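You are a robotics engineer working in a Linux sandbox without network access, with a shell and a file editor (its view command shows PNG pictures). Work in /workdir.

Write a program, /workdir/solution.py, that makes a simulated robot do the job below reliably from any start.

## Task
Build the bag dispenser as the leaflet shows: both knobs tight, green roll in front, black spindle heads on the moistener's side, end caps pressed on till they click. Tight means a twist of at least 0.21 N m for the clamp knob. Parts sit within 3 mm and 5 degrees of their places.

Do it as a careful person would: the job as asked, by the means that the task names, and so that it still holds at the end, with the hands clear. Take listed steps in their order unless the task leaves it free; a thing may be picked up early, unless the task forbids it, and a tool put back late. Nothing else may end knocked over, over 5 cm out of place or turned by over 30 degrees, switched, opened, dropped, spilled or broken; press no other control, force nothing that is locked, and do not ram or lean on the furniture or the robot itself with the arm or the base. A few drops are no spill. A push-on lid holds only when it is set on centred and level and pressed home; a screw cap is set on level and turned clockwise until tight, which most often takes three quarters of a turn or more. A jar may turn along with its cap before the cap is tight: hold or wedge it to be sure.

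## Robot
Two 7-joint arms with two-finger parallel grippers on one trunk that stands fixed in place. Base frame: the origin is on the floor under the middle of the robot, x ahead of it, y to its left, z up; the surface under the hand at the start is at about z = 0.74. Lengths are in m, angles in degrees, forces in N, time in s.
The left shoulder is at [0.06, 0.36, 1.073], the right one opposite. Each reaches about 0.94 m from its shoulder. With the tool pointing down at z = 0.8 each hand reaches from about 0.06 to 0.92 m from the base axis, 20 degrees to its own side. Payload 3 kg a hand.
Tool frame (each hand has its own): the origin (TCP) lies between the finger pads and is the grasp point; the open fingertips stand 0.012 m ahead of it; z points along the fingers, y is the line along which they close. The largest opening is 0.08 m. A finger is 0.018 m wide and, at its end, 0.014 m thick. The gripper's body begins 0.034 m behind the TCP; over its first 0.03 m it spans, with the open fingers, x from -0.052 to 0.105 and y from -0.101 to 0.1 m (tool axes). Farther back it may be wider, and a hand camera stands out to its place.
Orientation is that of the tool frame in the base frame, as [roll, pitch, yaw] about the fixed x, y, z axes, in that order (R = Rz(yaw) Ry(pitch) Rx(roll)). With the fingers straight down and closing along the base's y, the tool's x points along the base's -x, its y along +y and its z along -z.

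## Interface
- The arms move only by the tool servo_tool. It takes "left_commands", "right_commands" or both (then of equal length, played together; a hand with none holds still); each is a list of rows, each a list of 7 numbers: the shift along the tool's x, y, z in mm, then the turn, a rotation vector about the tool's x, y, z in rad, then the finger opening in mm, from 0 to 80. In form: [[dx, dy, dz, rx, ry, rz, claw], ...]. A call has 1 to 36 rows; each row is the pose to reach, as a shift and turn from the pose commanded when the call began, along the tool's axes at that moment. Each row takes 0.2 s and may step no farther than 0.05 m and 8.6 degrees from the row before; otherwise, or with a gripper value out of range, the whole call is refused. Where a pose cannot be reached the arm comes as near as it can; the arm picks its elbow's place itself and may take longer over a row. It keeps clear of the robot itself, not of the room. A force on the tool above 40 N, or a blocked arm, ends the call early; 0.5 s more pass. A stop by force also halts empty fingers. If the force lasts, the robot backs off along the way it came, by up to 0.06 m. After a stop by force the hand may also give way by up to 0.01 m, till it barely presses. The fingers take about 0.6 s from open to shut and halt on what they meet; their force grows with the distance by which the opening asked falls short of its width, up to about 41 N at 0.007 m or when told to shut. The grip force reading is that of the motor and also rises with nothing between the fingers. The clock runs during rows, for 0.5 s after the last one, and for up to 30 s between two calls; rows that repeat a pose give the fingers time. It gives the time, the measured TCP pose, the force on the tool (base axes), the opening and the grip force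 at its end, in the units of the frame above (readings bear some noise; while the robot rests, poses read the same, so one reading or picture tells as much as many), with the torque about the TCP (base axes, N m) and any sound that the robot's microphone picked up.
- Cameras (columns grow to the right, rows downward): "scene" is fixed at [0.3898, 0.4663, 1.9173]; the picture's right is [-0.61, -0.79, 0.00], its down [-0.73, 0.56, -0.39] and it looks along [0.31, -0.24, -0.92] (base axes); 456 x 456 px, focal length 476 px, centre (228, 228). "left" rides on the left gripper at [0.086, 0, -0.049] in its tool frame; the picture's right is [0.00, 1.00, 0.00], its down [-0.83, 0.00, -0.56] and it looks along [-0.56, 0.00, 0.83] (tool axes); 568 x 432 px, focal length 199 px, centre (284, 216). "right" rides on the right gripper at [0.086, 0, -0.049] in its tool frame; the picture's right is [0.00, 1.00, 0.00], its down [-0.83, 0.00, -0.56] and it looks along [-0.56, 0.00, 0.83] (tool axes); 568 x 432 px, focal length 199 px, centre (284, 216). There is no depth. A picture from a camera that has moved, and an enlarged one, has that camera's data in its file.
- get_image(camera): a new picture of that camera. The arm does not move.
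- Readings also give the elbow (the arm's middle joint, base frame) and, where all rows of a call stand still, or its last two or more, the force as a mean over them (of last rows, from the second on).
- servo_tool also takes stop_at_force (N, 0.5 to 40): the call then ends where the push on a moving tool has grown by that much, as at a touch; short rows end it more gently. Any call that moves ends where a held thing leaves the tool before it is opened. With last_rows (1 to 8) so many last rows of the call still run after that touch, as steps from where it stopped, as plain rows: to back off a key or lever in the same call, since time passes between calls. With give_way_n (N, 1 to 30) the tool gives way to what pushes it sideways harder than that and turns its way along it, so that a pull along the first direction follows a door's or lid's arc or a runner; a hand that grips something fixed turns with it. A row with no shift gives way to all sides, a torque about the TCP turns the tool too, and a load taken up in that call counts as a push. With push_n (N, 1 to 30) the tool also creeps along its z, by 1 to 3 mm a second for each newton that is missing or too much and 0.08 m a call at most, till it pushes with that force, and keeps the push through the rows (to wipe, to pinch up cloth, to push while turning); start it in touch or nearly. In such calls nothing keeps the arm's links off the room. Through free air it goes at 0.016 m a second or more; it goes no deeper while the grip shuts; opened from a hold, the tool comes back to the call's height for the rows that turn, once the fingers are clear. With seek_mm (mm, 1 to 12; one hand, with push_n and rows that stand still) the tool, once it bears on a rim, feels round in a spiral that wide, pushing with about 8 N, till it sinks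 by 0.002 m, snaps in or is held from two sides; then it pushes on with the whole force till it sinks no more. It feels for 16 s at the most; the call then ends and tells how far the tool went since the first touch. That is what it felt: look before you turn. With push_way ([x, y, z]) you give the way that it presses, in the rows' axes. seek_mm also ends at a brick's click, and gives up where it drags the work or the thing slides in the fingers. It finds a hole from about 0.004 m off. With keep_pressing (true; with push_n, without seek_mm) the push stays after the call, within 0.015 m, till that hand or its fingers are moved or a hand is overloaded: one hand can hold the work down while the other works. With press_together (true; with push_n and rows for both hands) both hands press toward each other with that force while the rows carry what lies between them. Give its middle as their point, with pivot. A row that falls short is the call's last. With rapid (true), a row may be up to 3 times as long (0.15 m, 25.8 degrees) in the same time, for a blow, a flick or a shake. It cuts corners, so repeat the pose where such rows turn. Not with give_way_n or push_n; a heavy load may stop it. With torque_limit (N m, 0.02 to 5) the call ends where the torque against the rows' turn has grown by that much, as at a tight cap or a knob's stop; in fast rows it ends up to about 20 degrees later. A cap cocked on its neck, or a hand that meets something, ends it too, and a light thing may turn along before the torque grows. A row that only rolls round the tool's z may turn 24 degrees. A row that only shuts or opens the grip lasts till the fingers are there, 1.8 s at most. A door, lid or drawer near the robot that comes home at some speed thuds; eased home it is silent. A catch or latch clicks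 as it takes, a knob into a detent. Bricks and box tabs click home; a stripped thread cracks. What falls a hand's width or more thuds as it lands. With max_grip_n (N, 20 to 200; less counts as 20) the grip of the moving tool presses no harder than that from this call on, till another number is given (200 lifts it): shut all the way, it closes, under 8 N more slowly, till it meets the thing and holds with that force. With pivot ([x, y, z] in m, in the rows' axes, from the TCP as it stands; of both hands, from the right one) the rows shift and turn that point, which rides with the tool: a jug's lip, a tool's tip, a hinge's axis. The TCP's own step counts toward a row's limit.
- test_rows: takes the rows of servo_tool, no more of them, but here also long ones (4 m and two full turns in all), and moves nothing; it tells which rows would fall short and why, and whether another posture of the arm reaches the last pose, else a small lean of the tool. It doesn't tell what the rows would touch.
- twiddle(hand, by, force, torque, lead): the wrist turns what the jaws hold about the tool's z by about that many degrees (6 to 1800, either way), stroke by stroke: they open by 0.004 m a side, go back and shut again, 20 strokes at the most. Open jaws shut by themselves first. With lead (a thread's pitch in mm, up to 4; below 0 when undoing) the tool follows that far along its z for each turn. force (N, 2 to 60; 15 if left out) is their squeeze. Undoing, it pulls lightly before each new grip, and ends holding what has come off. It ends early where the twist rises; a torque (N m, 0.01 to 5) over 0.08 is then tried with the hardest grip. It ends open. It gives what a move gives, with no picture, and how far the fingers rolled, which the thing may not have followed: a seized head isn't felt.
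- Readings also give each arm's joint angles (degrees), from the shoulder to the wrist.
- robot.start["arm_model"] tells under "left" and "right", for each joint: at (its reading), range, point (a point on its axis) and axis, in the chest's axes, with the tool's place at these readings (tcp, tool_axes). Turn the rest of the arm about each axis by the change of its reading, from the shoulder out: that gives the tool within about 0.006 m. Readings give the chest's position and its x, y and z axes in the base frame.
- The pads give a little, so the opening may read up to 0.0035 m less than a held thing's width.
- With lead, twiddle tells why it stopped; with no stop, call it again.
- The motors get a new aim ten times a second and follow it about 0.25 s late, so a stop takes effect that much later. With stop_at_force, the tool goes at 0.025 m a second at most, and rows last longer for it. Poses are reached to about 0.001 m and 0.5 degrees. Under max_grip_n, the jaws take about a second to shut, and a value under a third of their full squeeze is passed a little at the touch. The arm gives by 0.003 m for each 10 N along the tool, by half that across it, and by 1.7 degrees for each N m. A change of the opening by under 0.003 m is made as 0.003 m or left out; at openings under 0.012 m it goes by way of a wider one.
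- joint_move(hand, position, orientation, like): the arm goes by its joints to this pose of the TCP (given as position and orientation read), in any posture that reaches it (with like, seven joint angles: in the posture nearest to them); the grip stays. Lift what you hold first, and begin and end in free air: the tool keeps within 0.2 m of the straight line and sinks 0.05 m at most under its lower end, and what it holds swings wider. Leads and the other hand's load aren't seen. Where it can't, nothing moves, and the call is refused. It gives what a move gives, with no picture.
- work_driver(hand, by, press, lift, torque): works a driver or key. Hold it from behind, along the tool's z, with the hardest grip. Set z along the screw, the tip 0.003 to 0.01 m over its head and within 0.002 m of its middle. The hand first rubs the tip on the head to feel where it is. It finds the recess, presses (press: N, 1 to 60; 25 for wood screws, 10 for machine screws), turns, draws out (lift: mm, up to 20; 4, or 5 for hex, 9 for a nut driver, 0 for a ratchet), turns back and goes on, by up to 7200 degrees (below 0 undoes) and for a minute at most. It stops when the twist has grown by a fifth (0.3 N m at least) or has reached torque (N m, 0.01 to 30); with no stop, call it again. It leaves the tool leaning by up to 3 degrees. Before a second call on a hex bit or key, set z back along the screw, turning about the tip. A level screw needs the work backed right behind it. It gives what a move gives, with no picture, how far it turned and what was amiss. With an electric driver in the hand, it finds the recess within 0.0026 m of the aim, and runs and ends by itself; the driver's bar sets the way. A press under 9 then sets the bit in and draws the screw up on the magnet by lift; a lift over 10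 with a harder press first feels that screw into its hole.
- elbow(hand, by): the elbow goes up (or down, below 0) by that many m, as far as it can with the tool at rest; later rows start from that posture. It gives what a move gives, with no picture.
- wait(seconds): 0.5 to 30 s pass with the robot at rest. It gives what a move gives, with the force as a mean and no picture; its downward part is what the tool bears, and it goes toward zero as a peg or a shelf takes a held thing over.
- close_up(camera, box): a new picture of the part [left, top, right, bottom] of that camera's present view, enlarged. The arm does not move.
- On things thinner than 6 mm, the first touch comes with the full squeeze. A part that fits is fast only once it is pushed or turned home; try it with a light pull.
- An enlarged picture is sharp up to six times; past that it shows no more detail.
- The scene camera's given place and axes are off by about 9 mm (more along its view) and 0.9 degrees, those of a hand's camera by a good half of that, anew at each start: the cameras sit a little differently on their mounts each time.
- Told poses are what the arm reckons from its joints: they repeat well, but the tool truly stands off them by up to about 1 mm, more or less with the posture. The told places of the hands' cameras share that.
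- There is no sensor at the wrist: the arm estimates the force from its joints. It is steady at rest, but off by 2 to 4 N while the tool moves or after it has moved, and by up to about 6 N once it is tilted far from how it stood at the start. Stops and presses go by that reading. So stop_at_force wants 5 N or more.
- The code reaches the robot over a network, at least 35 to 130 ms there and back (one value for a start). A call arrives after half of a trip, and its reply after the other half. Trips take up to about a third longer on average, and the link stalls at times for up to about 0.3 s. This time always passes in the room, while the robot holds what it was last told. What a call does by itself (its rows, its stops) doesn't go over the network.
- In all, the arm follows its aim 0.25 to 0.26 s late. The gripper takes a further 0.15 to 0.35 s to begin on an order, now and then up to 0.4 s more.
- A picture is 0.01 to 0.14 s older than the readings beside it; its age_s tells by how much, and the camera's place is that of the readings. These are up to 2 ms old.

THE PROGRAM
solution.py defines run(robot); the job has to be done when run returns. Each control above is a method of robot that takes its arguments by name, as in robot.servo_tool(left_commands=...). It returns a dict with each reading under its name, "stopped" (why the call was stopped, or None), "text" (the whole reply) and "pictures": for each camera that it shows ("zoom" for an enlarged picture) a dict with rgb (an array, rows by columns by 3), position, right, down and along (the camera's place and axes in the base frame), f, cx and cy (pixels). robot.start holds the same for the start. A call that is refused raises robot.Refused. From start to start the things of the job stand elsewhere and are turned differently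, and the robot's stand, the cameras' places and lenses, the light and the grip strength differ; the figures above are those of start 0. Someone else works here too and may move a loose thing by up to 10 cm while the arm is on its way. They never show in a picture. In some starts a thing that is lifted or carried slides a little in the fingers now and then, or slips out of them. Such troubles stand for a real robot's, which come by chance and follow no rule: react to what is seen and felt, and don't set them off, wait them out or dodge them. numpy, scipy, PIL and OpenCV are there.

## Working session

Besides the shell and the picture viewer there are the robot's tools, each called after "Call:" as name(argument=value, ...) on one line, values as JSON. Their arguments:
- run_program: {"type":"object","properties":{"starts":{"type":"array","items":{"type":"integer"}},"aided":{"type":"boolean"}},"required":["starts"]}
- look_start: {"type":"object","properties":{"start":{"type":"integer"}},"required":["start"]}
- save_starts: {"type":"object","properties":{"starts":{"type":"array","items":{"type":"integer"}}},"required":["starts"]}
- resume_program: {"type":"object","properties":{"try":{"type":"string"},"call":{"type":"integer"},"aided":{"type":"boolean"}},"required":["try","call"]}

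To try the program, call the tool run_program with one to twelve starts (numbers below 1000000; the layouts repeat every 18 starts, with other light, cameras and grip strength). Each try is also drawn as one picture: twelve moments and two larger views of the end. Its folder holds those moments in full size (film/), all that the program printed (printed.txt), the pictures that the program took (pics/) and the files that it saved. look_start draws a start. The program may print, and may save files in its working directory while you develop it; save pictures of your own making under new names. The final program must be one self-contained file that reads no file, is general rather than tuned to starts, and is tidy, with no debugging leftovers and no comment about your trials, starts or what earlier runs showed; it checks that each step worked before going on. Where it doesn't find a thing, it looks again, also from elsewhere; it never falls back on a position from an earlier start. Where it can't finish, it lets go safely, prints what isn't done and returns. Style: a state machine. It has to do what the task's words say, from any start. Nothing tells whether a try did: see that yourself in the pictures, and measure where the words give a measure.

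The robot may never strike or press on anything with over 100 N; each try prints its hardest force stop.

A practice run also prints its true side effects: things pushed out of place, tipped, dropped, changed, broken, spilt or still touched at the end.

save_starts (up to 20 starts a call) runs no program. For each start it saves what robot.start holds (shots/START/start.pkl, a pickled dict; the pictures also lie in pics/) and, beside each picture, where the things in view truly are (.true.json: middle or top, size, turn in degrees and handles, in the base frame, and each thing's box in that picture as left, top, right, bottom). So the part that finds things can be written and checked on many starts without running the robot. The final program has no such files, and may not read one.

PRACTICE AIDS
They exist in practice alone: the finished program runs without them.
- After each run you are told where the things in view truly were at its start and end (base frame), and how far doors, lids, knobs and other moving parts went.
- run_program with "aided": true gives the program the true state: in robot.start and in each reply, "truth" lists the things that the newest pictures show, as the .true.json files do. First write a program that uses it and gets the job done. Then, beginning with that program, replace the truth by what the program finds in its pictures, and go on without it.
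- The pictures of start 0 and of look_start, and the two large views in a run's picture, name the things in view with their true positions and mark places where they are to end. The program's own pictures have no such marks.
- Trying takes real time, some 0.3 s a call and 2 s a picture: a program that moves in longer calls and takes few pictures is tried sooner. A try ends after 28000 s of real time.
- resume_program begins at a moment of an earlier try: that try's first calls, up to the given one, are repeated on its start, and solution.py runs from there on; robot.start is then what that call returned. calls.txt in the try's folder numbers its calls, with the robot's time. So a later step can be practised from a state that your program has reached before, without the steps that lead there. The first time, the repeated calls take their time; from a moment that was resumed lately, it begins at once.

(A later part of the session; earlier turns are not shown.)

```bash
cd /workdir && cat src/d_arm.py src/e_world.py
```

```text
# ---------------------------------------------------------------- arms

DOWN = np.diag([-1.0, 1.0, -1.0])
MOUNT = frame((0.086, 0, -0.0492), Rotation.from_euler("ZYX", [90, 0, -34.22], degrees=True).as_matrix())
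WRIST_BACK, WRIST_ASIDE, STRETCH, HALF_TURN = 0.207, 0.088, 0.712, 154.0
LEFT_THE_TOOL = "left the tool"


class Trouble(Exception):
    """A step has not worked out."""


class Lost(Trouble):
    def __init__(self, part):
        super().__init__(f"the {part.kind.name} is not where it was thought to be")
        part.doubted = True


def posture(position, turn, lean=(0, 0, 0)):
    """A tool pose: pointing down, turned about the vertical, then leant by a rotation vector in degrees."""
    return frame(position, Rotation.from_rotvec(np.radians(lean)).as_matrix() @ rot(Z, turn) @ DOWN)


def lean_of(pose):
    return unit(np.cross(-Z, pose[:3, 2])) * np.degrees(np.arccos(np.clip(-pose[2, 2], -1, 1)))


class Arm:
    def __init__(self, robot, name):
        self.robot, self.name = robot, name
        self.side = 1 if name == "left" else -1
        self.shoulder = np.array([0.06, 0.36 * self.side, 1.073])
        self.other = None
        self.mount, self.table_tone = MOUNT, None
        self.load = self.width = self.pose = None
        self.read(robot.start)
        self.claw = min(self.opening / MM, 80.0)

    def read(self, reply):
        axes = Rotation.from_euler("xyz", reply[self.name + "_orientation"], degrees=True).as_matrix()
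        before, self.pose = self.pose, frame(reply[self.name + "_position"], axes)
        self.opening = reply[self.name + "_gripper_width"]
        self.force = np.array(reply[self.name + "_contact_force"])
        self.torque = np.array(reply[self.name + "_torque"])
        if self.load:
            self.load.move_to(self.pose @ inv(before) @ self.load.pose)

    def call(self, control, **arguments):
        try:
            reply = getattr(self.robot, control)(**arguments)
        except self.robot.Refused as refusal:
            raise Trouble(f"{control} was refused: {refusal}") from refusal
        self.read(reply)
        self.other.read(reply)
        for arm in (self, self.other):
            arm.mind_load(reply["stopped"] or "")
        return reply

    def mind_load(self, stopped):
        part, gone = self.load, LEFT_THE_TOOL in stopped and f"{self.other.name} hand" not in stopped
        if part and not self.claw and (gone or self.opening < self.width - 2.5 * MM):
            log('   SLIP', part.kind.name, stopped, self.opening, P(part.pose))  # DEV
            self.width = self.opening
            part.doubted = True
            if gone or self.opening < 2 * MM:
                self.let_go()
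            raise Trouble(f"the {part.kind.name} has slipped in the fingers")

    def let_go(self):
        if self.load:
            self.load.holder, self.load = None, None

    def hand(self, opening=None):
        return draw_hand(round((self.opening if opening is None else opening) / MM), True)

    def middle_turn(self, pose):
        return heading(pose[:3, 3] - self.shoulder) - 45 * self.side

    def turn_of(self, pose):
        """The tool's turn about the vertical, counted so that it does not jump within the wrist's range."""
        upright = Rotation.from_rotvec(-np.radians(lean_of(pose))).as_matrix() @ pose[:3, :3]
        return self.middle_turn(pose) + wrap(heading(-upright[:, 0]) - self.middle_turn(pose))

    def strain(self, pose):
        """How near a pose is to the limits of the arm; it is in reach below 1."""
        fingers = pose[:3, 2]
        flange = pose[:3, 3] - WRIST_BACK * fingers - self.shoulder
        wrist = flange - WRIST_ASIDE * unit(flange - (flange @ fingers) * fingers)
        turn = abs(self.turn_of(pose) - self.middle_turn(pose)) + max(0.0, np.linalg.norm(lean_of(pose)) - 30)
        return max(1 + (np.linalg.norm(wrist) - STRETCH) / 0.04, 1 + (turn - HALF_TURN) / 30, 0)

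    def between(self, start, goal, step=0.03, swing=6.5):
        """Poses from start to goal that begin and end gently and turn the way that the wrist can."""
        first, last = (np.r_[pose[:3, 3], self.turn_of(pose), lean_of(pose)] for pose in (start, goal))
        change = last - first
        needed = max(np.linalg.norm(change[:3]) / step, np.linalg.norm(change[3:]) / swing)
        speeds = np.ones(int(needed) + 2)
        speeds[[0, -1]] = 0.5
        rows = first + np.cumsum(speeds)[:, None] / speeds.sum() * change
        return [posture(row[:3], row[3], row[4:]) for row in rows]

    def rows(self, poses, origin):
        twists = [untwist(inv(origin) @ pose) for pose in poses]
        return [[*(values[:3] / MM).tolist(), *values[3:].tolist(), float(self.claw)] for values in twists]

    def play(self, poses, origin=None, **options):
        """Runs through poses, counted from where the hand is or was last told to be; gives the last reply."""
        origin = self.pose if origin is None else origin
        while True:
            angles = [gap(origin, pose)[1] for pose in poses[:36]]
            count = next((k for k, angle in enumerate(angles) if angle > 165), len(angles))
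            reply = self.call("servo_tool", **{self.name + "_commands": self.rows(poses[:count], origin)}, **options)
            origin, poses = poses[count - 1], poses[count:]
            if reply["stopped"] or not poses:
                return reply

    def move(self, *goals, step=0.03):
        """Goes through free air."""
        for _ in range(2):
            corners = (self.pose, *goals)
            reply = self.play([pose for a, b in zip(corners, goals) for pose in self.between(a, b, step)])
            distance, angle = gap(self.pose, goals[-1])
            if not reply["stopped"] and distance < 0.005 and angle < 3:
                return
            log('   missed', D(inv(goals[-1]) @ self.pose), reply['text'].splitlines()[-1])  # DEV
            if LEFT_THE_TOOL not in (reply["stopped"] or ""):
                if reply["stopped"] or distance > 0.015 or angle > 6:
                    break
                goals = goals[-1:]
        raise Trouble(f"the {self.name} hand did not get there: {reply['stopped'] or 'out of reach'}")

    def settle(self, goal, within=0.25 * MM):
        """Takes out what a move has left over."""
        for _ in range(3):
            distance, angle = gap(self.pose, goal)
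            if distance < within and angle < 0.2:
                break
            self.move(goal)

    def feel(self, shift, force, step=1.5 * MM):
        """Goes straight on slowly and stops at a touch; gives the reply."""
        count = int(np.linalg.norm(shift) / step) + 1
        return self.play([shifted(self.pose, shift * (k + 1) / count) for k in range(count)], stop_at_force=force)

    def set_claw(self, claw):
        self.claw = float(np.clip(claw, 0, 80))
        return self.play([self.pose] * 3)

    def look(self, centre=None, radius=0.0):
        """A whole picture, or an enlarged one that holds a ball about a point."""
        if centre is None:
            return View(self, self.robot.get_image(camera=self.name)["pictures"][self.name])
        local = apply(inv(self.pose @ self.mount), centre)
        half_size = np.array([284.0, 216.0])
        scale = 199 / max(local[2], 0.02)
        half = half_size * np.clip(scale * radius / half_size[1], 1 / 6, 1)
        middle = np.clip(half_size + scale * local[:2], half, 2 * half_size - half)
        box = [*(middle - half).tolist(), *(middle + half).tolist()]
        return View(self, self.robot.close_up(camera=self.name, box=box)["pictures"]["zoom"])


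# ---------------------------------------------------------------- the table and what stands on it

STOCK = ((BASE, 1), (LEAFLET, 1), (CHEEK, 2), (RED_ROLL, 1), (GREEN_ROLL, 1), (FULL_BLOCK, 1),
         (MOISTENER, 1), (SPINDLE, 2), (REST, 1), (KNOB, 2), (CAP, 2))
SLOTS = {NOTICE: drawn(0, SLOT, SLOT_FLOOR), TONGUE: drawn(0, -SLOT, SLOT_FLOOR)}
SURVEY = ((0.66, 0.46, 0), (0.74, 0.38, 140), (0.72, 0.20, 20), (0.66, 0.06, 75))
SURVEY_MIDDLE, SURVEY_HEIGHT = 0.1, 0.98
SURE = 0.3


class World:
    """What is known of the things on the table, and how the hands get about between them."""

    def __init__(self, robot):
        self.left, self.right = self.arms = [Arm(robot, name) for name in HANDS]
        self.left.other, self.right.other = self.right, self.left
        self.things = []
        self.base = self.block = self.top = None

    def all_of(self, kind):
        return [thing for thing in self.things if thing.kind is kind]

    def loose(self, kind):
        return [thing for thing in self.all_of(kind) if thing not in self.base.riders]

    def tour(self, shift=0.0):
        """Pictures of the whole table from both hands."""
        views = []
        for arm in (self.right, self.left):
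            self.park(arm.other)
            for x, aside, turn in SURVEY:
                place = (x - shift, SURVEY_MIDDLE + arm.side * (aside + shift), SURVEY_HEIGHT)
                self.travel(arm, posture(place, -turn * arm.side))
                views.append(arm.look())
        return views

    def take_stock(self, views):
        """Finds every thing and the true places of the cameras; gives the kinds that were not all found."""
        for arm in self.arms:
            arm.mount, arm.table_tone = MOUNT, table_tone([view for view in views if view.arm is arm])
        fit(Overview(views).find(BASE, 1, []), views, [], (8, 6, 5, 4, 3, 2, 2), arms=self.arms)
        overview = Overview(views)
        self.top, self.things = overview.top, []
        for kind, count in STOCK:
            self.things += overview.find(kind, count, self.things)
        missing = [kind for kind, count in STOCK if len(self.all_of(kind)) < count]
        if not missing:
            parts = [thing for thing in self.things if thing.kind is not LEAFLET]
            fit(parts, views, self.things, (3, 2, 1.5, 1.5), arms=self.arms)
            self.base = self.all_of(BASE)[0]
            self.unpack(self.all_of(FULL_BLOCK)[0])
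        return missing

    def unpack(self, full):
        self.block = Part(BLOCK, full.pose)
        self.block.riders = [Part(kind, full.pose @ slot) for kind, slot in SLOTS.items()]
        self.things = [thing for thing in self.things if thing is not full] + [self.block] + self.block.riders

    def retake_stock(self, views):
        """Looks whether the things are still where they were, and searches for the others; gives the kinds not found."""
        overview, carriers = Overview(views, self.top), (self.base, self.block)
        for carrier in carriers:
            carrier.riders = [rider for rider in carrier.riders if not rider.doubted]
        carried = [thing for carrier in carriers for thing in (carrier, *carrier.riders)]
        others = [thing for thing in self.things if thing not in carried and thing.kind is not LEAFLET]
        self.things = self.all_of(LEAFLET) + carried
        missing = [carrier.kind for carrier in carriers if not self.follow(carrier, overview)]
        for thing in others:
            before = thing.pose
            fit([thing], views, self.things + [other for other in others if not other.doubted])
            if not thing.doubted and thing.support >= SURE and gap(before, thing.pose)[0] < 0.005:
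                self.things.append(thing)
        for kind, count in (*STOCK[2:], (NOTICE, 1), (TONGUE, 1)):
            if kind is not FULL_BLOCK and not self.search(views, kind, count, [thing.pose for thing in others if thing.kind is kind]):
                missing.append(kind)
        return missing

    def follow(self, carrier, overview):
        """Finds the base or the block where it was, or where it has been moved to."""
        before, others = carrier.pose, [thing for thing in self.things if thing is not carrier and thing not in carrier.riders]
        kind = FULL_BLOCK if carrier is self.block and len(carrier.riders) > 1 else carrier.kind
        poses = [min(guess.pose, guess.pose @ drawn(0, 0, 0, 180), key=lambda pose: gap(before, pose)[1])
                 for guess in overview.find(kind, 1, others)]
        fit_best(carrier, [before] + poses, overview.views, others, ROUGH, ON_TABLE)
        if carrier.support < SURE:
            carrier.move_to(before)
        return carrier.support >= SURE

    def search(self, views, kind, count, hints):
        """Makes up the number of a kind, from the table upward; tells whether all are found."""
        hints = hints + [self.block.pose @ SLOTS[kind]] if kind in SLOTS else hints
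        overview = Overview(views, self.top, list(self.things))
        for lift in (0.0, 0.02, 0.05, 0.09):
            short = count - len(self.all_of(kind))
            for guess in overview.find(kind, short + 1, self.things, hints, lift) if short else ():
                if len(self.all_of(kind)) < count and self.examine(guess):
                    self.things.append(guess)
            hints = []
        return len(self.all_of(kind)) == count

    def examine(self, part):
        """Finds out from close by how a part lies; tells whether it is there."""
        views, ways, pose = self.look_round(part), part.kind.rests + part.kind.falls, part.pose
        if part.shape.radius < 0.04:
            poses = [part.turned(rot(Z, yaw) @ rest[:3, :3]) for rest, yaws in ways for yaw in yaws]
        else:
            poses = [part.turned(pose[:3, :3] @ rot(X, angle)) for angle in ((0, 8, -8, 180) if part.kind in SLOTS else (0,))]
        fit_best(part, poses, views, self.things, ROUGH + FINE[3:], TUMBLED)
        log('   examine', part.kind.name, round(part.support, 2), P(part.pose))  # DEV
        found = part.support >= SURE and not any(part.overlaps(thing) for thing in self.things)
        if found:
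            self.settle(part, 2.5 * MM, 7)
        return found

    def settle(self, part, distance, angle):
        """Takes a part to be in its slot, or in one of its rests on the table, if it is nearly so."""
        if part.kind in SLOTS and self.in_slot(part):
            part.pose = flat(*part.pose[:2, 3], heading(part.pose[:3, 0]), TABLE + SLOT_FLOOR * MM)
            self.block.riders.append(part)
            return
        spot = min((part.lying(rest) for rest, _ in part.kind.rests + part.kind.falls), key=lambda spot: gap(part.pose, spot) @ np.array([2000, 1]))
        if np.all(np.array(gap(part.pose, spot)) < (distance, angle)):
            part.pose = spot

    def in_slot(self, plate):
        x, y, z = (inv(self.block.pose) @ plate.pose)[:3, 3] / MM
        return abs(x) < 6 and abs(abs(y) - SLOT) < 3 and abs(z - SLOT_FLOOR) < 3 and plate.pose[2, 2] > 0.96

    def distance(self, shape, pose, skip=()):
        """How far a shape at a pose keeps from every thing, up to FAR."""
        middle = apply(pose, shape.middle)
        return min([clearance(shape, pose, thing.shape, thing.pose) for thing in self.things if thing not in skip
                    and np.linalg.norm(thing.middle - middle) < shape.radius + thing.shape.radius + FAR], default=FAR)

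    def room(self, arm, tool, opening, skip=()):
        """How far a hand at a pose keeps from the things and the table."""
        hand = arm.hand(opening)
        return min(self.distance(hand, tool, skip), apply(tool, hand.cloud)[:, 2].min() - TABLE + 2 * MM)

    def room_laden(self, arm, tool):
        room = self.room(arm, tool, max(arm.opening, arm.claw * MM), [arm.load])
        if arm.load:
            pose = tool @ inv(arm.pose) @ arm.load.pose
            height = apply(pose, arm.load.shape.cloud)[:, 2].min() - TABLE
            room = min(room, height, self.distance(arm.load.shape, pose, [arm.load]))
        return room

    def travel(self, arm, goal, claw=None):
        """Takes a hand and its load to a pose, as high over the things between as it has to be."""
        arm.claw = arm.claw if claw is None else min(claw, 80.0)
        ends = arm.pose, goal
        wanted = [min(0.012, self.room_laden(arm, end) - 1 * MM) for end in ends]
        for height in max(end[2, 3] for end in ends) + np.arange(0, 0.2, 0.02):
            up, over = (shifted(end, (height - end[2, 3]) * Z) for end in ends)
            crossing = arm.between(up, over, 0.015, 6)
            needs = [min(0.012, *(room + np.linalg.norm(pose[:3, 3] - end[:3, 3]) / 4 for room, end in zip(wanted, ends)))
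                     for pose in crossing]
            if all(self.room_laden(arm, pose) >= need for pose, need in zip(crossing, needs)):
                break
        arm.move(*[pose for pose, end in ((up, arm.pose), (over, goal)) if gap(pose, end)[0] > 2 * MM], goal)

    def park(self, arm):
        goal = posture((0.48, 0.52 * arm.side, 1.03), 0)
        if gap(arm.pose, goal)[0] > 0.02:
            self.travel(arm, goal)

    def visit(self, arm, goal, claw=None):
        """Travels, once the other hand is out of the way."""
        nearest = min(arm.side * (pose[1, 3] - arm.other.pose[1, 3]) for pose in (arm.pose, goal))
        if nearest < 0.36 and not arm.other.load:
            self.park(arm.other)
        self.travel(arm, goal, claw)

    def look_round(self, part):
        """Close pictures of a part from up to three sides."""
        options = []
        for arm, lean in itertools.product(self.arms, (0, 15, 30)):
            outward = unit((part.middle - arm.shoulder) * (1, 1, 0))
            turns = arm.middle_turn(part.pose) + np.array([-110, 0, 110])
            tools = [[posture(part.middle, turn, lean * np.cross(outward, Z)) @ drawn(0, 0, -back - 0.6 * part.shape.radius / MM)
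                      for back in (75, 105, 135, 165)] for turn in turns]
            tools = [next((tool for tool in row if arm.strain(tool) < 0.85 and self.room(arm, tool, 0.08) > 0.015), None) for row in tools]
            options.append((arm, [tool for tool in tools if tool is not None], lean / 100 + gap(frame(arm.shoulder), part.pose)[0]))
        arm, tools, _ = min(options, key=lambda option: option[2] - len(option[1]))
        views = []
        for tool in tools:
            self.visit(arm, tool, 80)
            views.append(arm.look(part.middle, 1.1 * part.shape.radius + 0.015))
        return views

    def measure(self, arm, part, spreads=ROUGH[2:] + FINE[2:], play=ON_TABLE):
        """Looks closely at a part from where the hand is; tells whether it is there.

        An end cap looks much alike from all sides, and a plate leans either way in its slot, so each way is tried.
        """
        before, view = part.pose, arm.look(part.middle, 1.1 * part.shape.radius + 0.008)
        slotted, poses = part in self.block.riders, [before]
        if slotted:
            play, poses = ANY_WAY, [before @ frame(axes=rot(X, angle)) for angle in np.arange(-10, 11, 2.5)]
        elif part.kind is CAP:
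            axis, angles = (before[:3, 2], (0, 180)) if part.holder else (Z, CLOCK)
            poses = [part.turned(rot(axis, angle) @ before[:3, :3]) for angle in angles]
        fit_best(part, poses, [view], self.things, spreads, play)
        if slotted:
            part.pose = flat(*part.pose[:2, 3], heading(part.pose[:3, 0]), before[2, 3])
        if part.support < SURE:
            part.move_to(before)
        return part.support >= SURE
```

```bash
cd /workdir && cat src/f_handling.py
```

```text
# ---------------------------------------------------------------- picking and placing

Grip = collections.namedtuple("Grip", "pose width spare cost")
Plan = collections.namedtuple("Plan", "arm grip pick place")
HOVER = 0.065


def grips(points, closing, width, spare, tilts=(0, 12, -12, 25, -25, 40, -40), way=-Z, back=0.0):
    """Grips on points of a drawing, the first point being the best, with the camera on either side."""
    found = []
    for (rank, point), sign, tilt in itertools.product(enumerate(points), (1, -1), tilts):
        fingers = rot(closing, tilt) @ way
        axes = np.column_stack([np.cross(sign * closing, fingers), sign * closing, fingers])
        found.append(Grip(frame((point - back * fingers) * MM, axes), width * MM, spare * MM, 0.4 * rank))
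    return found


def edge_grips(height):
    """Grips across a plate that lies flat, near one end and with the camera beyond that end."""
    return [grip for way, x in itertools.product((Y, -Y), (52, -52))
            for grip in grips([(x, 0, height / 2)], Z, height, min(12, 80 - height), (0, 15, -15), way, 9.8) if grip.pose[0, 0] * x > 0]


ANY_TILT = range(-180, 180, 15)
ROLL_GRIPS = [grip._replace(spare=spare * MM, cost=grip.cost + cost) for spare, cost in ((14, 0), (6, 0.2))
              for grip in grips([(0, 0, 5), (-20, 0, 5), (20, 0, 5)], Y, 51.6, 0, (0, 12, -12))]
GRIPS = {
    CHEEK: grips([(0, y, 75) for y in (0, 20, -20, 40, -40, 55, -55)], X, 5, 28),
    KNOB: grips([(0, 0, 30)], Y, 29.5, 16),
    SPINDLE: grips([(-13, 0, 6)], Y, 23.5, 14),
    RED_ROLL: ROLL_GRIPS,
    GREEN_ROLL: ROLL_GRIPS,
    CAP: grips([(-2, 0, 5)], Y, 22.4, 16) + [grip._replace(cost=1) for grip in grips([(0, 0, 5)], X, 20, 14)],
    NOTICE: grips([(0, 0, 65), (30, 0, 65), (-30, 0, 65)], Y, 5, 20),
    TONGUE: grips([(0, 0, 27.5), (30, 0, 30), (-30, 0, 30)], Y, 4.6, 22),
    MOISTENER: grips([(0, 0, 23)], Y, 40, 14),
}
RESCUE_GRIPS = {
    CHEEK: grips([(60, y, 2.5) for y in (0, 22, -22)], Z, 5, 22, way=-X) + grips([(-8, y, 2.5) for y in (0, 22, -22)], Z, 5, 16, way=X, back=7),
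    KNOB: grips([(0, 0, 24)], Y, 29.5, 14, ANY_TILT, back=6),
    SPINDLE: grips([(-11, 0, 0)], Y, 23.5, 14, ANY_TILT, back=6) + grips([(x, 0, 0) for x in (25, 45, 65)], Y, 12, 14, back=7),
    RED_ROLL: grips([(35, 0, 0)], Y, 51.6, 14, ANY_TILT, back=5) + grips([(-35, 0, 0)], Y, 51.6, 14, ANY_TILT, back=5),
    CAP: grips([(3, 0, 0)], Y, 22.4, 14, ANY_TILT, back=7) + grips([(-3, 0, 0)], Y, 22.4, 14, ANY_TILT, back=7),
    NOTICE: edge_grips(75),
    TONGUE: edge_grips(32),
    MOISTENER: grips([(0, 0, 16)], Y, 40, 14, ANY_TILT, back=6),
}
RESCUE_GRIPS[GREEN_ROLL] = RESCUE_GRIPS[RED_ROLL]
ROUND_ABOUT = {KNOB: Z, MOISTENER: Z, SPINDLE: X, CAP: X, RED_ROLL: X, GREEN_ROLL: X}
REVERSIBLE = (RED_ROLL, GREEN_ROLL, TONGUE)
THIN = 0.006


def alike(kind, pose):
    """The poses in which a part looks and works the same."""
    axis, turns = ROUND_ABOUT.get(kind), [np.eye(3)]
    if axis is not None:
        across = np.cross(pose[2, :3], axis)
        level = np.degrees(np.arctan2(np.cross(Y, across) @ axis, across[1])) if np.linalg.norm(across) > 0.3 else 0.0
        turns = [rot(axis, level + angle) for angle in range(0, 360, 15)]
    if kind in REVERSIBLE:
        turns += [turn @ rot(Z, 180) for turn in turns]
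    return [pose @ frame(axes=turn) for turn in turns]


def upright(part):
    return max(pose[2, 2] for pose in alike(part.kind, part.pose)) > 0.9


def anyhow(tool):
    return True


class Handler(World):
    """Takes parts up, carries them and puts them down."""

    def ranked(self, arm, tools, extras=itertools.repeat(0.0)):
        """The tool poses that are in reach, cheapest first."""
        found = []
        for tool, extra in zip(tools, extras):
            if tool[2, 2] < -0.48:
                strain = arm.strain(tool)
                if strain < 1:
                    found.append((extra + np.linalg.norm(lean_of(tool)) / 35 + strain + abs(arm.turn_of(tool) - arm.middle_turn(tool)) / 500, tool))
        return sorted(found, key=lambda option: option[0])

    def first_clear(self, arm, options, opening, skip=(), least=1.5 * MM):
        """The cheapest option that the hand can come down to."""
        best = np.inf, None
        for cost, tool in options:
            if cost >= best[0]:
                break
            room = min(self.room(arm, tool @ drawn(0, 0, -back), opening, skip) for back in (0, 15, 35))
            cost += 60 * max(0.0, 0.005 - room)
            if room > least and cost < best[0]:
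                best = cost, tool
        return best

    def picks(self, arm, part, grip):
        """The tool poses for a grip. A thin wall that stands free swings into fingers that come at it aslant."""
        tools = [pose @ grip.pose for pose in alike(part.kind, part.pose)]
        swings = (0, 10, -10, 20, -20, 30, -30, 38, -38) if grip.width < THIN and part not in self.block.riders else (0,)
        swung = [frame(tool[:3, 3], rot(unit(np.cross(tool[:3, 1], Z)), swing) @ tool[:3, :3]) if swing else tool
                 for tool in tools for swing in swings]
        return self.ranked(arm, swung, itertools.cycle(np.abs(swings) / 40))

    def yielding(self, part):
        """A roll next to a roll makes way for a finger that comes down between them."""
        rolls = self.loose(RED_ROLL) + self.loose(GREEN_ROLL)
        return [roll for roll in rolls if roll is not part] if part in rolls else []

    def choose(self, part, target, arms=None, options=None, needs=anyhow):
        """The best hand and grip with which a part can be taken from where it is and put at a target."""
        drafts = []
        for arm, grip in itertools.product(arms or self.arms, options or GRIPS[part.kind]):
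            picks = self.picks(arm, part, grip)
            places = picks and self.ranked(arm, filter(needs, [pose @ grip.pose for pose in alike(part.kind, target)]))
            if places:
                drafts.append((grip.cost + picks[0][0] + places[0][0], arm, grip, picks, places))
        best, yielding = (np.inf, None), self.yielding(part)
        for bound, arm, grip, picks, places in sorted(drafts, key=lambda draft: draft[0]):
            if bound < best[0]:
                cost_there, place = self.first_clear(arm, places, grip.width + 0.004, [part], 0.5 * MM)
                if cost_there == np.inf:
                    continue
                cost_here, pick = self.first_clear(arm, picks, grip.width + grip.spare)
                if pick is None and yielding and grip.spare < 0.01:
                    picks = [(cost + 2, tool) for cost, tool in picks if self.room(arm, tool, 0.0, [part]) > 2 * MM]
                    cost_here, pick = self.first_clear(arm, picks, grip.width + grip.spare, yielding)
                if grip.cost + cost_here + cost_there < best[0]:
                    best = grip.cost + cost_here + cost_there, Plan(arm, grip, pick, place)
        return best[1]

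    def take(self, part, planner):
        """Takes up a part as a planner wants it, after a last look from above; gives the plan, if there is one."""
        for _ in range(3):
            plan, before = planner(), part.pose
            if not plan:
                return None
            log('take', part.kind.name, plan.arm.name, P(plan.pick), P(plan.place))  # DEV
            self.visit(plan.arm, plan.pick @ drawn(0, 0, -HOVER / MM), (plan.grip.width + plan.grip.spare) / MM)
            if not self.measure(plan.arm, part):
                break
            distance, angle = gap(before, part.pose)
            if distance < 0.008 and angle < 10:
                self.grasp(part, plan.arm, plan.grip, part.pose @ inv(before) @ plan.pick)
                sunk = max(0.0, TABLE - apply(part.pose, part.shape.cloud)[:, 2].min())
                plan.arm.move(shifted(plan.arm.pose, (0.035 + sunk) * Z), step=0.01)
                self.check_load(plan.arm, ROUGH[1:] + FINE[2:])
                return plan
        raise Lost(part)

    def grasp(self, part, arm, grip, tool):
        arm.move(tool @ drawn(0, 0, -35), tool, step=0.015)
        arm.settle(tool, 0.6 * MM)
        arm.set_claw(0)
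        if not -0.005 < arm.opening - grip.width < 0.003:
            raise Lost(part)
        for carrier in self.things:
            carrier.riders = [rider for rider in carrier.riders if rider is not part]
        if part.holder:
            part.holder.let_go()
        arm.load, part.holder, arm.width = part, arm, arm.opening
        if grip.width < THIN:
            part.pose = arm.pose @ inv(grip.pose)

    def check_load(self, arm, spreads=ROUGH[3:] + FINE[2:]):
        """Measures how a part sits in the fingers."""
        if not self.measure(arm, arm.load, spreads):
            raise Lost(arm.load)

    def release(self, arm, spare=0.005):
        """Opens a little and draws the hand back."""
        arm.set_claw((arm.opening + 2 * MM + spare) / MM)
        arm.let_go()
        arm.move(arm.pose @ drawn(0, 0, -HOVER / MM), step=0.015)

    def tool_for(self, arm, target, like):
        """The tool pose nearest to a given one that puts the load at a target."""
        tools = [pose @ inv(arm.load.pose) @ arm.pose for pose in alike(arm.load.kind, target)]
        return min(tools, key=lambda tool: gap(tool, like)[1])

    def free_spots(self, part, pose, keep_off=()):
        """Places on the table for a part, nearest first, away from all else and from the base's way."""
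        here = pose[:2, 3]
        places = [np.array([x, y]) for x in np.arange(self.top.front + 0.05, 0.9, 0.025) for y in np.arange(-0.4, 0.56, 0.025)]
        for place in sorted(places, key=lambda place: np.linalg.norm(place - here)):
            spot = shifted(pose, np.r_[place - here, 0])
            if (apply(spot, part.shape.cloud)[:, 0].min() > self.top.front + 0.025 and self.distance(part.shape, spot, [part]) >= FAR
                    and all(clearance(part.shape, spot, *taken) >= FAR for taken in keep_off)):
                yield spot

    def put_down(self, arm, spot, like, clear=0.005):
        """Sets the load down; from a height of clear on, it goes by touch."""
        part = arm.load
        self.visit(arm, shifted(self.tool_for(arm, spot, like), (clear + 0.02) * Z))
        self.measure(arm, part)
        above = shifted(self.tool_for(arm, spot, like), clear * Z)
        arm.move(above, step=0.01)
        arm.settle(above)
        arm.feel(-(clear + 1 * MM) * Z, 7)
        self.release(arm, 0.012)
        part.pose = spot
        self.settle(part, 0.02, 30)
        return self.measure(arm, part)

    def unload(self, arm):
        """Empties a hand: a plate goes back into its slot if it can, anything else onto a free spot of the table."""
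        part = arm.load
        poses = sorted((part.lying(rest) for rest, _ in part.kind.rests[:1] + part.kind.falls[:2]), key=lambda pose: gap(pose, part.pose)[1])
        slots = [self.block.pose @ SLOTS[part.kind]] if part.kind in SLOTS else []
        for spot in itertools.chain(slots, *(self.free_spots(part, pose) for pose in poses)):
            tools = self.ranked(arm, [pose @ inv(part.pose) @ arm.pose for pose in alike(part.kind, spot)])
            _, tool = self.first_clear(arm, tools, arm.opening + 0.014, [part])
            if tool is not None:
                self.put_down(arm, spot, tool, 0.005 if spot[2, 3] < TABLE + 0.004 or not slots else 0.015)
                return
        raise Trouble(f"there is no place to put the {part.kind.name} down")

    def shift_to(self, part, spots):
        """Carries a part to the first of some spots that a hand can bring it to."""
        options = GRIPS[part.kind] if upright(part) else RESCUE_GRIPS[part.kind]
        for spot in spots:
            plan = self.take(part, lambda: self.choose(part, spot, options=options))
            if plan:
                if not self.put_down(plan.arm, spot, plan.place):
                    raise Lost(part)
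                return
        raise Trouble(f"there is no place to which a hand can bring the {part.kind.name}")

    def spots_for(self, part, pose, planner):
        """Free spots from which a planner would know how to go on with a part."""
        for spot in itertools.islice(self.free_spots(part, pose), 0, 90, 3):
            lies, part.pose = part.pose, spot
            self.settle(part, 0.02, 30)
            plan, part.pose = planner(), lies
            if plan:
                yield spot

    def relay(self, part, target, planner):
        """Puts a part down where and how a planner can go on with it; one that is upside down goes on its side first.

        A cap that stands on end is let go a little aslant, since no hand can lean far enough to lay it flat.
        """
        usual = flat(*target[:2, 3], heading(target[:3, 0])) @ part.kind.rests[0][0]
        poses = [usual] if upright(part) or part.kind is not CAP else [usual @ frame(2.5 * MM * Z, rot(Y, tilt)) for tilt in (20, -20)]
        spots = [self.spots_for(part, pose, planner) for pose in poses]
        if part.pose[2, 2] < -0.9 and ROUND_ABOUT.get(part.kind) is Z:
            spots = [itertools.islice(self.free_spots(part, part.lying(part.kind.falls[0][0], turn)), 0, 20, 4) for turn in CLOCK]
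        self.shift_to(part, itertools.chain(*spots))

    def set_aside(self, part, keep_off):
        self.shift_to(part, itertools.islice(self.free_spots(part, part.pose, keep_off), 0, 40, 2))

    def choose_rescue(self, part):
        """The best hand and grip with which a fallen cheek or plate can be lifted at all."""
        best = np.inf, None
        for arm, grip in itertools.product(self.arms, RESCUE_GRIPS[part.kind]):
            cost, pick = self.first_clear(arm, self.picks(arm, part, grip), grip.width + grip.spare)
            if grip.cost + cost < best[0]:
                best = grip.cost + cost, Plan(arm, grip, pick, pick)
        return best[1]

    def meeting(self, giver, change, opening):
        """A pose for a laden hand at which the other, offset from it by a change, can take over; each leans to its own side."""
        down, across = unit(Z + change[:3, 2]), unit(Z - change[:3, 2])
        axes = np.column_stack([-Z, -giver.side * Y, -giver.side * X]) @ np.array([down, across, np.cross(down, across)])
        for height, y, x in itertools.product((0.11, 0.17, 0.24), (-0.15, 0.2, 0.03), (0.68, 0.6)):
            mine = frame((x, y, TABLE + height) - axes @ change[:3, 3] / 2, axes)
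            if (len(self.ranked(giver, [mine, mine @ drawn(0, 0, -65)]) + self.ranked(giver.other, [mine @ change, mine @ change @ drawn(0, 0, -130)])) == 4
                    and min(self.room_laden(giver, mine), self.room(giver.other, mine @ change, opening, [giver.load])) > 0.015):
                return mine
        return None

    def pass_on(self, giver, target):
        """Passes the load in mid-air to the other hand, in a grip in which it can go to a target; gives the plan."""
        taker, part, options = giver.other, giver.load, []
        for grip in GRIPS[part.kind]:
            places = self.ranked(taker, [pose @ grip.pose for pose in alike(part.kind, target)])
            cost, place = self.first_clear(taker, places, grip.width + 0.004, [part], 0.5 * MM)
            options += [(grip.cost + cost, grip, inv(giver.pose) @ pose @ grip.pose, place) for pose in alike(part.kind, part.pose)]
        for cost, grip, change, place in sorted(options, key=lambda option: option[0]):
            opening = grip.width + grip.spare
            if cost == np.inf or any(clearance(giver.hand(), np.eye(4), taker.hand(opening), change @ drawn(0, 0, -back)) < FAR for back in (0, 30)):
                continue
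            mine = self.meeting(giver, change, opening)
            if mine is not None:
                log('pass', part.kind.name, giver.name, P(mine), P(mine @ change))  # DEV
                on_part = inv(part.pose) @ giver.pose @ change
                self.park(taker)
                self.travel(giver, mine)
                self.check_load(giver)
                self.travel(taker, part.pose @ on_part @ drawn(0, 0, -130), opening / MM)
                self.grasp(part, taker, grip, part.pose @ on_part)
                self.release(giver, 0.01)
                self.park(giver)
                self.check_load(taker, ROUGH[1:] + FINE[2:])
                return Plan(taker, grip, None, place)
        raise Trouble(f"the {part.kind.name} cannot be passed from hand to hand")

    def drag_clear(self, part):
        """Presses shut fingers on a fallen plate that cannot be gripped, and draws it to where it can be."""
        flat_down = min((part.lying(frame(2.5 * MM * Z, rot(X, angle))) for angle in (90, -90)), key=lambda pose: gap(pose, part.pose)[1])
        for spot in self.spots_for(part, flat_down, lambda: self.choose_rescue(part)):
            way = (apply(spot, part.shape.middle) - part.middle) * (1, 1, 0)
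            for arm in sorted(self.arms, key=lambda arm: np.linalg.norm(part.middle - arm.shoulder)):
                tools = [posture(part.middle + 0.024 * Z, turn, lean * np.cross(unit((part.middle - arm.shoulder) * (1, 1, 0)), Z))
                         for turn, lean in itertools.product(CLOCK, (0, 15, 30))]
                tools = [tool for tool in tools if all(self.room(arm, shifted(tool, k * way / 3), 0.0, [part]) > 0.012 for k in (1, 2, 3))]
                _, tool = self.first_clear(arm, self.ranked(arm, tools), 0.0, [part], 0.012)
                if tool is not None and arm.strain(shifted(tool, way)) < 1:
                    log('drag', part.kind.name, P(tool), way)  # DEV
                    self.visit(arm, shifted(tool, 0.03 * Z), 0)
                    arm.feel(-0.045 * Z, 7)
                    arm.play(arm.between(arm.pose, shifted(arm.pose, way), 0.005), push_n=9, push_way=(-arm.pose[2, :3]).tolist())
                    arm.move(shifted(arm.pose, 0.05 * Z), step=0.01)
                    part.pose = spot
                    if not self.measure(arm, part, (12, 9) + ROUGH):
                        raise Lost(part)
                    return
        raise Trouble(f"the {part.kind.name} lies where no hand can get it")

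    def bring(self, part, target, planner):
        """Works a part that no hand can take straight to a target nearer to it; gives a plan once it is in the right hand."""
        if part.kind in ROUND_ABOUT or upright(part):
            return self.relay(part, target, planner)
        plan = self.take(part, lambda: self.choose_rescue(part))
        return self.pass_on(plan.arm, target) if plan else self.drag_clear(part)
```

```bash
cd /workdir && cat src/h_build.py
```

```text
# ---------------------------------------------------------------- putting the parts together

AS_SEEN = np.array([0.002, 0.002, 0.001, 0.004, 0.004, 0.015])
ASTRAY = np.array([0.002, 0.002, 0.003, 0.01, 0.01, 0.015])
KNOB_SEAT, THREAD, PITCH, SWING, TIGHT = BASE_TOP + FOOT_TOP, 7.0, 1.25, 15.0, 0.21
AXIS, HEAD_END, CAP_END, CAP_SNAP = BASE_TOP + HOLE[1], 85.0, 87.0, 2.3
GIVE, FINGER_PLAY = 0.3 * MM, 5.0
MOISTENER_PLACE = drawn(*RING, BASE_TOP)


def cheek_place(side):
    return drawn(side * WALL, 0, BASE_TOP, 90 - 90 * side)


def knob_place(side):
    return drawn(side * STUD, 0, KNOB_SEAT)


def roll_place(y):
    return drawn(0, y, AXIS - 4)


def spindle_place(y):
    return drawn(HEAD_END - 20, y, AXIS, 180)


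def cap_place(y):
    return drawn(10 - CAP_END, y, AXIS - 0.7)


def plate_place(side):
    return drawn(0, side * NOTCH, BASE_TOP + NOTCH_FLOOR - LAP)


class Assembler(Hauler):
    block_home = None

    def sight(self, arm, spot, radius=0.05, part=None):
        """Measures a part or the load against the base, in a whole picture and a close one of a spot on the base."""
        self.base.move_to(flat(*self.base.pose[:2, 3], heading(self.base.pose[:3, 0])))
        views = [arm.look(), arm.look(apply(self.base.pose, np.array(spot) * MM), radius)]
        parts = [self.base] + [other for other in (part or arm.load,) if other]
        before = [part.pose for part in parts]
        fit(parts, views, self.things, ROUGH[2:] + FINE[2:], ASTRAY if part else AS_SEEN)
        log('   sight', *[f'{p.kind.name} {p.support:.2f} {D(inv(b) @ p.pose)}' for p, b in zip(parts, before)])  # DEV
        for part in parts:
            if part.support < SURE:
                raise Lost(part)

    def offset(self, part, place):
        """By how much a part is off its place, along the axes of the base."""
        return (inv(self.base.pose) @ part.pose)[:3, 3] - place[:3, 3]

    def line_up(self, arm, place, like, offset, spot, radius=0.05):
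        """Brings the load to an offset from its place on the base; gives the tool pose at the place itself."""
        for _ in range(3):
            self.sight(arm, spot, radius)
            tool = self.tool_for(arm, self.base.pose @ place, like)
            if gap(tool, like)[1] > 15 or self.room(arm, tool, arm.opening, [arm.load, arm.other.load]) < -1.5 * MM:
                raise Trouble(f"the {arm.load.kind.name} sits awry in the fingers")
            goal = shifted(tool, self.base.pose[:3, :3] @ offset)
            distance = gap(arm.pose, goal)[0]
            arm.move(goal, step=0.008)
            arm.settle(goal)
            if distance < 1.5 * MM:
                break
        return tool

    def seat(self, arm, place, like, entry, spot, slack=1.2 * MM):
        """Lowers the load into its place on the base, where it begins to engage at a height of entry."""
        self.visit(arm, shifted(self.tool_for(arm, self.base.pose @ place, like), (entry + 0.018) * Z))
        for _ in range(3):
            tool = self.line_up(arm, place, like, (entry + 3 * MM) * Z, spot)
            arm.feel(tool[:3, 3] - arm.pose[:3, 3] - 3 * MM * Z, 8)
            log('   short', (arm.pose[:3, 3] - tool[:3, 3]) / MM)  # DEV
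            if arm.pose[2, 3] - tool[2, 3] > slack:
                arm.play([arm.pose] * 4, push_n=10, seek_mm=3, push_way=(-arm.pose[2, :3]).tolist())
                log('   short', (arm.pose[:3, 3] - tool[:3, 3]) / MM)  # DEV
            if arm.pose[2, 3] - tool[2, 3] < slack:
                return
            arm.move(shifted(tool, (entry + 0.006) * Z), step=0.005)
        raise Trouble(f"the {arm.load.kind.name} does not go into its place")

    def mount(self, part, place):
        if part.holder:
            part.holder.let_go()
        part.pose = self.base.pose @ place
        self.base.riders.append(part)

    def leave(self, arm, place, spot):
        """Lets go of a seated part and looks whether it has stayed in its place."""
        part = arm.load
        self.release(arm)
        part.pose = self.base.pose @ place
        self.sight(arm, spot, part=part)
        log('   left', part.kind.name, self.offset(part, place) / MM)  # DEV
        if np.linalg.norm(self.offset(part, place)) > 4 * MM:
            raise Trouble(f"the {part.kind.name} has not stayed in its place")
        self.mount(part, place)
        return part

    def fetch(self, kind, place, **wishes):
        """Takes up a loose part of a kind so that it can go to a place on the base."""
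        target = self.base.pose @ place
        parts = sorted(self.loose(kind), key=lambda part: gap(part.pose, target)[0])
        planners = [functools.partial(self.choose, part, target, **wishes) for part in parts]
        for _ in range(4):
            for part, planner in zip(parts, planners):
                plan = upright(part) and self.take(part, planner)
                if plan:
                    return part, plan
            plan = self.bring(parts[0], target, planners[0])
            if plan:
                return parts[0], plan
        raise Trouble(f"no hand can bring a {kind.name} to its place")

    def outward(self, side, lean=-90.0, aside=-1.0):
        """A test of whether a tool has its camera toward one end of the base, and leans and stands that way."""
        away, middle = side * self.base.pose[:3, 0], self.base.pose[:3, 3]
        return lambda tool: (unit(tool[:2, 0]) @ away[:2] > 0.9 and abs(tool[2, 1]) < 0.1
                             and -tool[:3, 2] @ away >= math.sin(math.radians(lean)) and (tool[:3, 3] - middle) @ away > aside)

    def hand_for(self, side):
        return self.right if side > 0 else self.left

    def fit_cheek(self, side):
        place, spot = cheek_place(side), (side * 100, 0, 20)
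        _, plan = self.fetch(CHEEK, place)
        self.seat(plan.arm, place, plan.place, 0.02, spot)
        self.leave(plan.arm, place, spot)

    def start_knob(self, side):
        arm, place = self.hand_for(side), knob_place(side) @ drawn(0, 0, THREAD)
        _, plan = self.fetch(KNOB, place, arms=[arm], needs=self.outward(side))
        self.seat(arm, place, plan.place, 0.008, (side * STUD, 0, 25), 1.5 * MM)
        return self.leave(arm, place, (side * STUD, 0, 25))

    def over_knob(self, side):
        return self.stud_tool(self.base.pose, side, 90 + 90 * side, 50)

    def wind(self, arm, home):
        """Five short strokes, since the cheek leaves the hand no room for long ones; gives the last one's twist."""
        stroke = [(-SWING, 37), (-SWING, 0), (0, 0), (SWING, 0), (SWING, 0), (SWING, 37), (0, 37)]
        arm.move(home)
        rows = [[0, 0, 0, 0, 0, math.radians(turn), claw] for turn, claw in (5 * stroke)[:-2]]
        stopped = arm.call("servo_tool", **{arm.name + "_commands": rows})["stopped"]
        gripped, width = arm.torque[2], arm.opening
        arm.set_claw(37)
        if stopped or width < 0.024:
            raise Trouble("a knob cannot be turned")
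        return gripped - arm.torque[2]

    def inspect(self, arm, part, place, spot, radius=0.04):
        """Measures by how much a mounted part is off its place, along the axes of the base."""
        self.base.riders.remove(part)
        try:
            self.sight(arm, spot, radius, part)
        finally:
            self.base.riders.append(part)
        return self.offset(part, place)

    def tighten(self, knob, side):
        """Winds a knob down until it is on its seat and holds against the twist, or sinks no more."""
        arm, place, spot = self.hand_for(side), knob_place(side), (side * STUD, 0, 30)
        self.visit(arm, shifted(self.over_knob(side), 0.03 * Z), 42)
        heights, twists = [self.inspect(arm, knob, place, spot)[2] / MM], []
        while len(twists) < 26:
            for _ in range(int(np.clip(heights[-1] / PITCH * 2.4, 1, 3))):
                twists.append(self.wind(arm, self.over_knob(side)))
            heights.append(self.inspect(arm, knob, place, spot)[2] / MM)
            log('   wound', np.array(heights), np.array(twists))  # DEV
            holds = len(twists) > 2 and max(twists[-3:]) > TIGHT and np.median(twists[-3:]) > TIGHT / 2
            stalled = len(heights) > 4 and heights[-5] - heights[-1] < 0.6
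            if heights[-1] < 0.8 and (holds or stalled):
                knob.pose = self.base.pose @ place
                return arm.move(self.over_knob(side), shifted(self.over_knob(side), 0.06 * Z), step=0.015)
        raise Trouble("a knob does not come tight")

    def hold_roll(self, kind, y):
        arm, place = self.left, drawn(0, y, AXIS + 1)
        _, plan = self.fetch(kind, place, arms=[arm], needs=self.outward(-1, 10, 0.015))
        self.visit(arm, shifted(self.tool_for(arm, self.base.pose @ place, plan.place), 0.075 * Z))
        tool = self.line_up(arm, place, plan.place, 0.066 * Z, (-WALL, y, 80))
        arm.move(tool, step=0.01)
        arm.settle(tool, 0.5 * MM)

    def thread(self, place, like):
        """Pushes the spindle in the right hand through both cheeks.

        Its tip is measured beside the hole, where the plain cheek lies behind it.
        """
        arm, along, y = self.right, self.base.pose[:3, 0], place[1, 3] / MM
        beside = np.array([0.153, math.copysign(0.016, y), 0])
        self.visit(arm, shifted(self.tool_for(arm, self.base.pose @ place, like), self.base.pose[:3, :3] @ (beside + 0.01 * X)))
        for _ in range(3):
            tool = self.line_up(arm, place, like, beside, (WALL, 1.2 * y, AXIS), 0.035)
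            ready = shifted(tool, 0.152 * along)
            arm.move(ready, step=0.008)
            arm.settle(ready)
            for force in (7, 9, 11):
                if not arm.feel(tool[:3, 3] + 0.005 * along - arm.pose[:3, 3], force, 4.5 * MM)["stopped"]:
                    if self.measure(arm, arm.load) and self.offset(arm.load, place)[0] < 0.012:
                        return arm.feel(-(self.offset(arm.load, place)[0] + 2 * MM) * along, 7)
                    break
            arm.move(shifted(ready, 0.005 * along), step=0.008)
        raise Trouble("a spindle does not go through")

    def hang_roll(self, kind, y):
        """The left hand holds a roll between the cheeks while the right hand pushes a spindle through it."""
        self.hold_roll(kind, y)
        roll = self.left.load
        spindle, plan = self.fetch(SPINDLE, spindle_place(y), arms=[self.right], needs=self.outward(1, 10))
        self.thread(spindle_place(y), plan.place)
        self.mount(spindle, spindle_place(y))
        self.mount(roll, roll_place(y))
        self.release(self.right)
        self.release(self.left)

    def centre_roll(self, roll, y):
        """Slides a roll along its spindle to the middle between the cheeks."""
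        arm = self.left
        over = lambda x, z: self.base.pose @ posture(np.array([x, y, z]) * MM, 0)
        self.visit(arm, over(0, AXIS + 70), 60)
        for _ in range(4):
            miss = self.inspect(arm, roll, roll_place(y), (-WALL / 2, y, AXIS + 20), 0.06)[0] / MM
            if abs(miss) < 1.5:
                return
            arm.move(over(miss, AXIS + 6), step=0.01)
            arm.set_claw(0)
            arm.move(over(0, AXIS + 7), step=0.002)
            arm.set_claw(60)
            roll.pose = self.base.pose @ roll_place(y)
            arm.move(over(0, AXIS + 70), step=0.015)
        raise Trouble(f"the {roll.kind.name} does not stay in the middle")

    def back_up(self, side, y, end):
        """Brings a hand's shut fingers up against one end of a spindle."""
        arm = self.hand_for(side)
        behind = lambda rise: self.base.pose @ posture(np.array([side * (end + 15), y, AXIS + 2 + rise]) * MM, 90 + 90 * side)
        arm.set_claw(0)
        self.travel(arm, behind(30))
        self.sight(arm, (side * WALL, y, AXIS))
        arm.move(behind(0), step=0.01)
        arm.feel(-side * 0.009 * self.base.pose[:3, 0], 6)

    def set_cap(self, y):
        """Slips a cap over the tip of a spindle, while the right hand keeps the spindle from backing out."""
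        arm, place, along = self.left, cap_place(y), self.base.pose[:3, 0]
        cap, plan = self.fetch(CAP, place, arms=[arm], needs=self.outward(-1))
        self.back_up(1, y, HEAD_END)
        self.travel(arm, shifted(self.tool_for(arm, self.base.pose @ place, plan.place), -0.03 * along))
        for _ in range(3):
            self.line_up(arm, place, plan.place, -0.019 * X, (-75, y, AXIS), 0.035)
            arm.feel(0.02 * along, 7)
            log('   cap', self.offset(cap, place) / MM)  # DEV
            if self.offset(cap, place)[0] > -4.5 * MM:
                return self.leave(arm, place @ drawn(-CAP_SNAP - 1, 0, 0), (-75, y, AXIS))
            arm.move(shifted(arm.pose, -0.018 * along), step=0.005)
        raise Trouble("a cap does not go over its spindle")

    def squeeze(self):
        """Both hands press toward each other, harder and harder, until a cap is heard to snap home."""
        for force in (8, 14, 19, 23, 26, 29, 32, 34, 36, 38, 40, 44, 50):
            shifts = [GIVE * (arm.force + arm.side * force * self.base.pose[:3, 0]) for arm in self.arms]
            reply = self.left.call("servo_tool", **{arm.name + "_commands": arm.rows([shifted(arm.pose, shift)] * 3, arm.pose)
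                                                    for arm, shift in zip(self.arms, shifts)})
            log('   squeeze', force, self.left.force, self.right.force, (inv(self.base.pose) @ self.left.pose)[:3, 3] / MM, (inv(self.base.pose) @ self.right.pose)[:3, 3] / MM)  # DEV
            snapped = any(sound in str(reply.get("heard")) for sound in ("snap", "click"))
            if snapped or reply["stopped"]:
                break
        for _ in range(2):
            shifts = [GIVE * arm.force - arm.side * 2 * MM * self.base.pose[:3, 0] for arm in self.arms]
            self.left.call("servo_tool", **{arm.name + "_commands": arm.rows([shifted(arm.pose, shift)] * 3, arm.pose)
                                            for arm, shift in zip(self.arms, shifts)})
        return snapped

    def press_cap(self, cap, y):
        """Presses a cap home between the shut fingers of both hands."""
        if gap(self.right.pose, self.base.pose @ spindle_place(y))[0] > 0.035:
            self.back_up(1, y, HEAD_END)
        self.back_up(-1, y, CAP_END + CAP_SNAP)
        snapped = self.squeeze()
        for arm in self.arms:
            arm.move(shifted(arm.pose, 0.04 * Z), step=0.015)
        miss = self.inspect(self.left, cap, cap_place(y), (-75, y, AXIS))[0] / MM
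        log('   cap', snapped, miss)  # DEV
        if not snapped and miss < -CAP_SNAP:
            raise Trouble("a cap does not click home")

    def slide_block(self, y, z, by):
        """Sets open fingers side by side at a place on the plate block and moves them straight across its length."""
        block = self.block

        def tool(lean, ahead=0.0):
            return block.pose @ posture(np.array([0, y + ahead, z]) * MM, 90, (lean, 0, 0))

        options = [(max(arm.strain(tool(lean)), arm.strain(tool(lean, by))) + lean / 400, arm, lean)
                   for arm in self.arms for lean in (14, 20, 26, 32, 38) if self.room(arm, tool(lean), 0.08) > 1 * MM]
        if not options:
            raise Trouble("no hand can get at the plate block")
        _, arm, lean = min(options, key=lambda option: option[0])
        self.visit(arm, tool(lean) @ drawn(0, 0, -HOVER / MM), 80)
        if not self.measure(arm, block, ROUGH):
            raise Lost(block)
        self.block_home = block.pose if self.block_home is None else self.block_home
        start, end, eased = tool(lean), tool(lean, by), tool(lean, by - math.copysign(4, by))
        log('slide', by, lean, P(start))  # DEV
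        arm.move(start, step=0.01)
        arm.move(end, step=0.006)
        arm.move(eased, eased @ drawn(0, 0, -HOVER / MM), step=0.012)
        block.move_to(block.pose @ drawn(0, by - math.copysign(FINGER_PLAY, by), 0))
        if not self.measure(arm, block, (9, 7) + ROUGH):
            raise Lost(block)

    def draw_near(self, plate, place):
        """Hooks behind the tongue bar and draws the block nearer, if a plate in it is out of easy reach."""
        block, stands = self.block, self.block.pose
        for way in range(0, 160 if plate in block.riders else 0, 10):
            block.move_to(stands @ drawn(0, -way, 0))
            plan = self.choose(plate, self.base.pose @ place)
            block.move_to(stands)
            if plan and plan.arm.strain(plan.pick) < (0.6 if way else 0.85):
                if way:
                    self.slide_block(-9, 38, -way - FINGER_PLAY)
                return

    def push_back(self):
        """Pushes the block back to where it stood before it was drawn near."""
        for _ in range(3):
            way = 0 if self.block_home is None else (inv(self.block.pose) @ self.block_home)[1, 3] / MM
            if way < 15:
                return
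            self.slide_block(-68, 19, way + FINGER_PLAY)
        raise Trouble("the plate block does not go back to its place")

    def fit_plate(self, kind, side):
        _, plan = self.fetch(kind, plate_place(side))
        spot = math.copysign(WALL, plan.place[:3, 0] @ self.base.pose[:3, 0]), side * NOTCH, 90
        self.seat(plan.arm, plate_place(side), plan.place, 0.027, spot, 4 * MM)
        self.leave(plan.arm, plate_place(side), spot)

    def fit_moistener(self):
        _, plan = self.fetch(MOISTENER, MOISTENER_PLACE)
        self.seat(plan.arm, MOISTENER_PLACE, plan.place, 0.007, (*RING, 14))
        self.leave(plan.arm, MOISTENER_PLACE, (*RING, 14))
```

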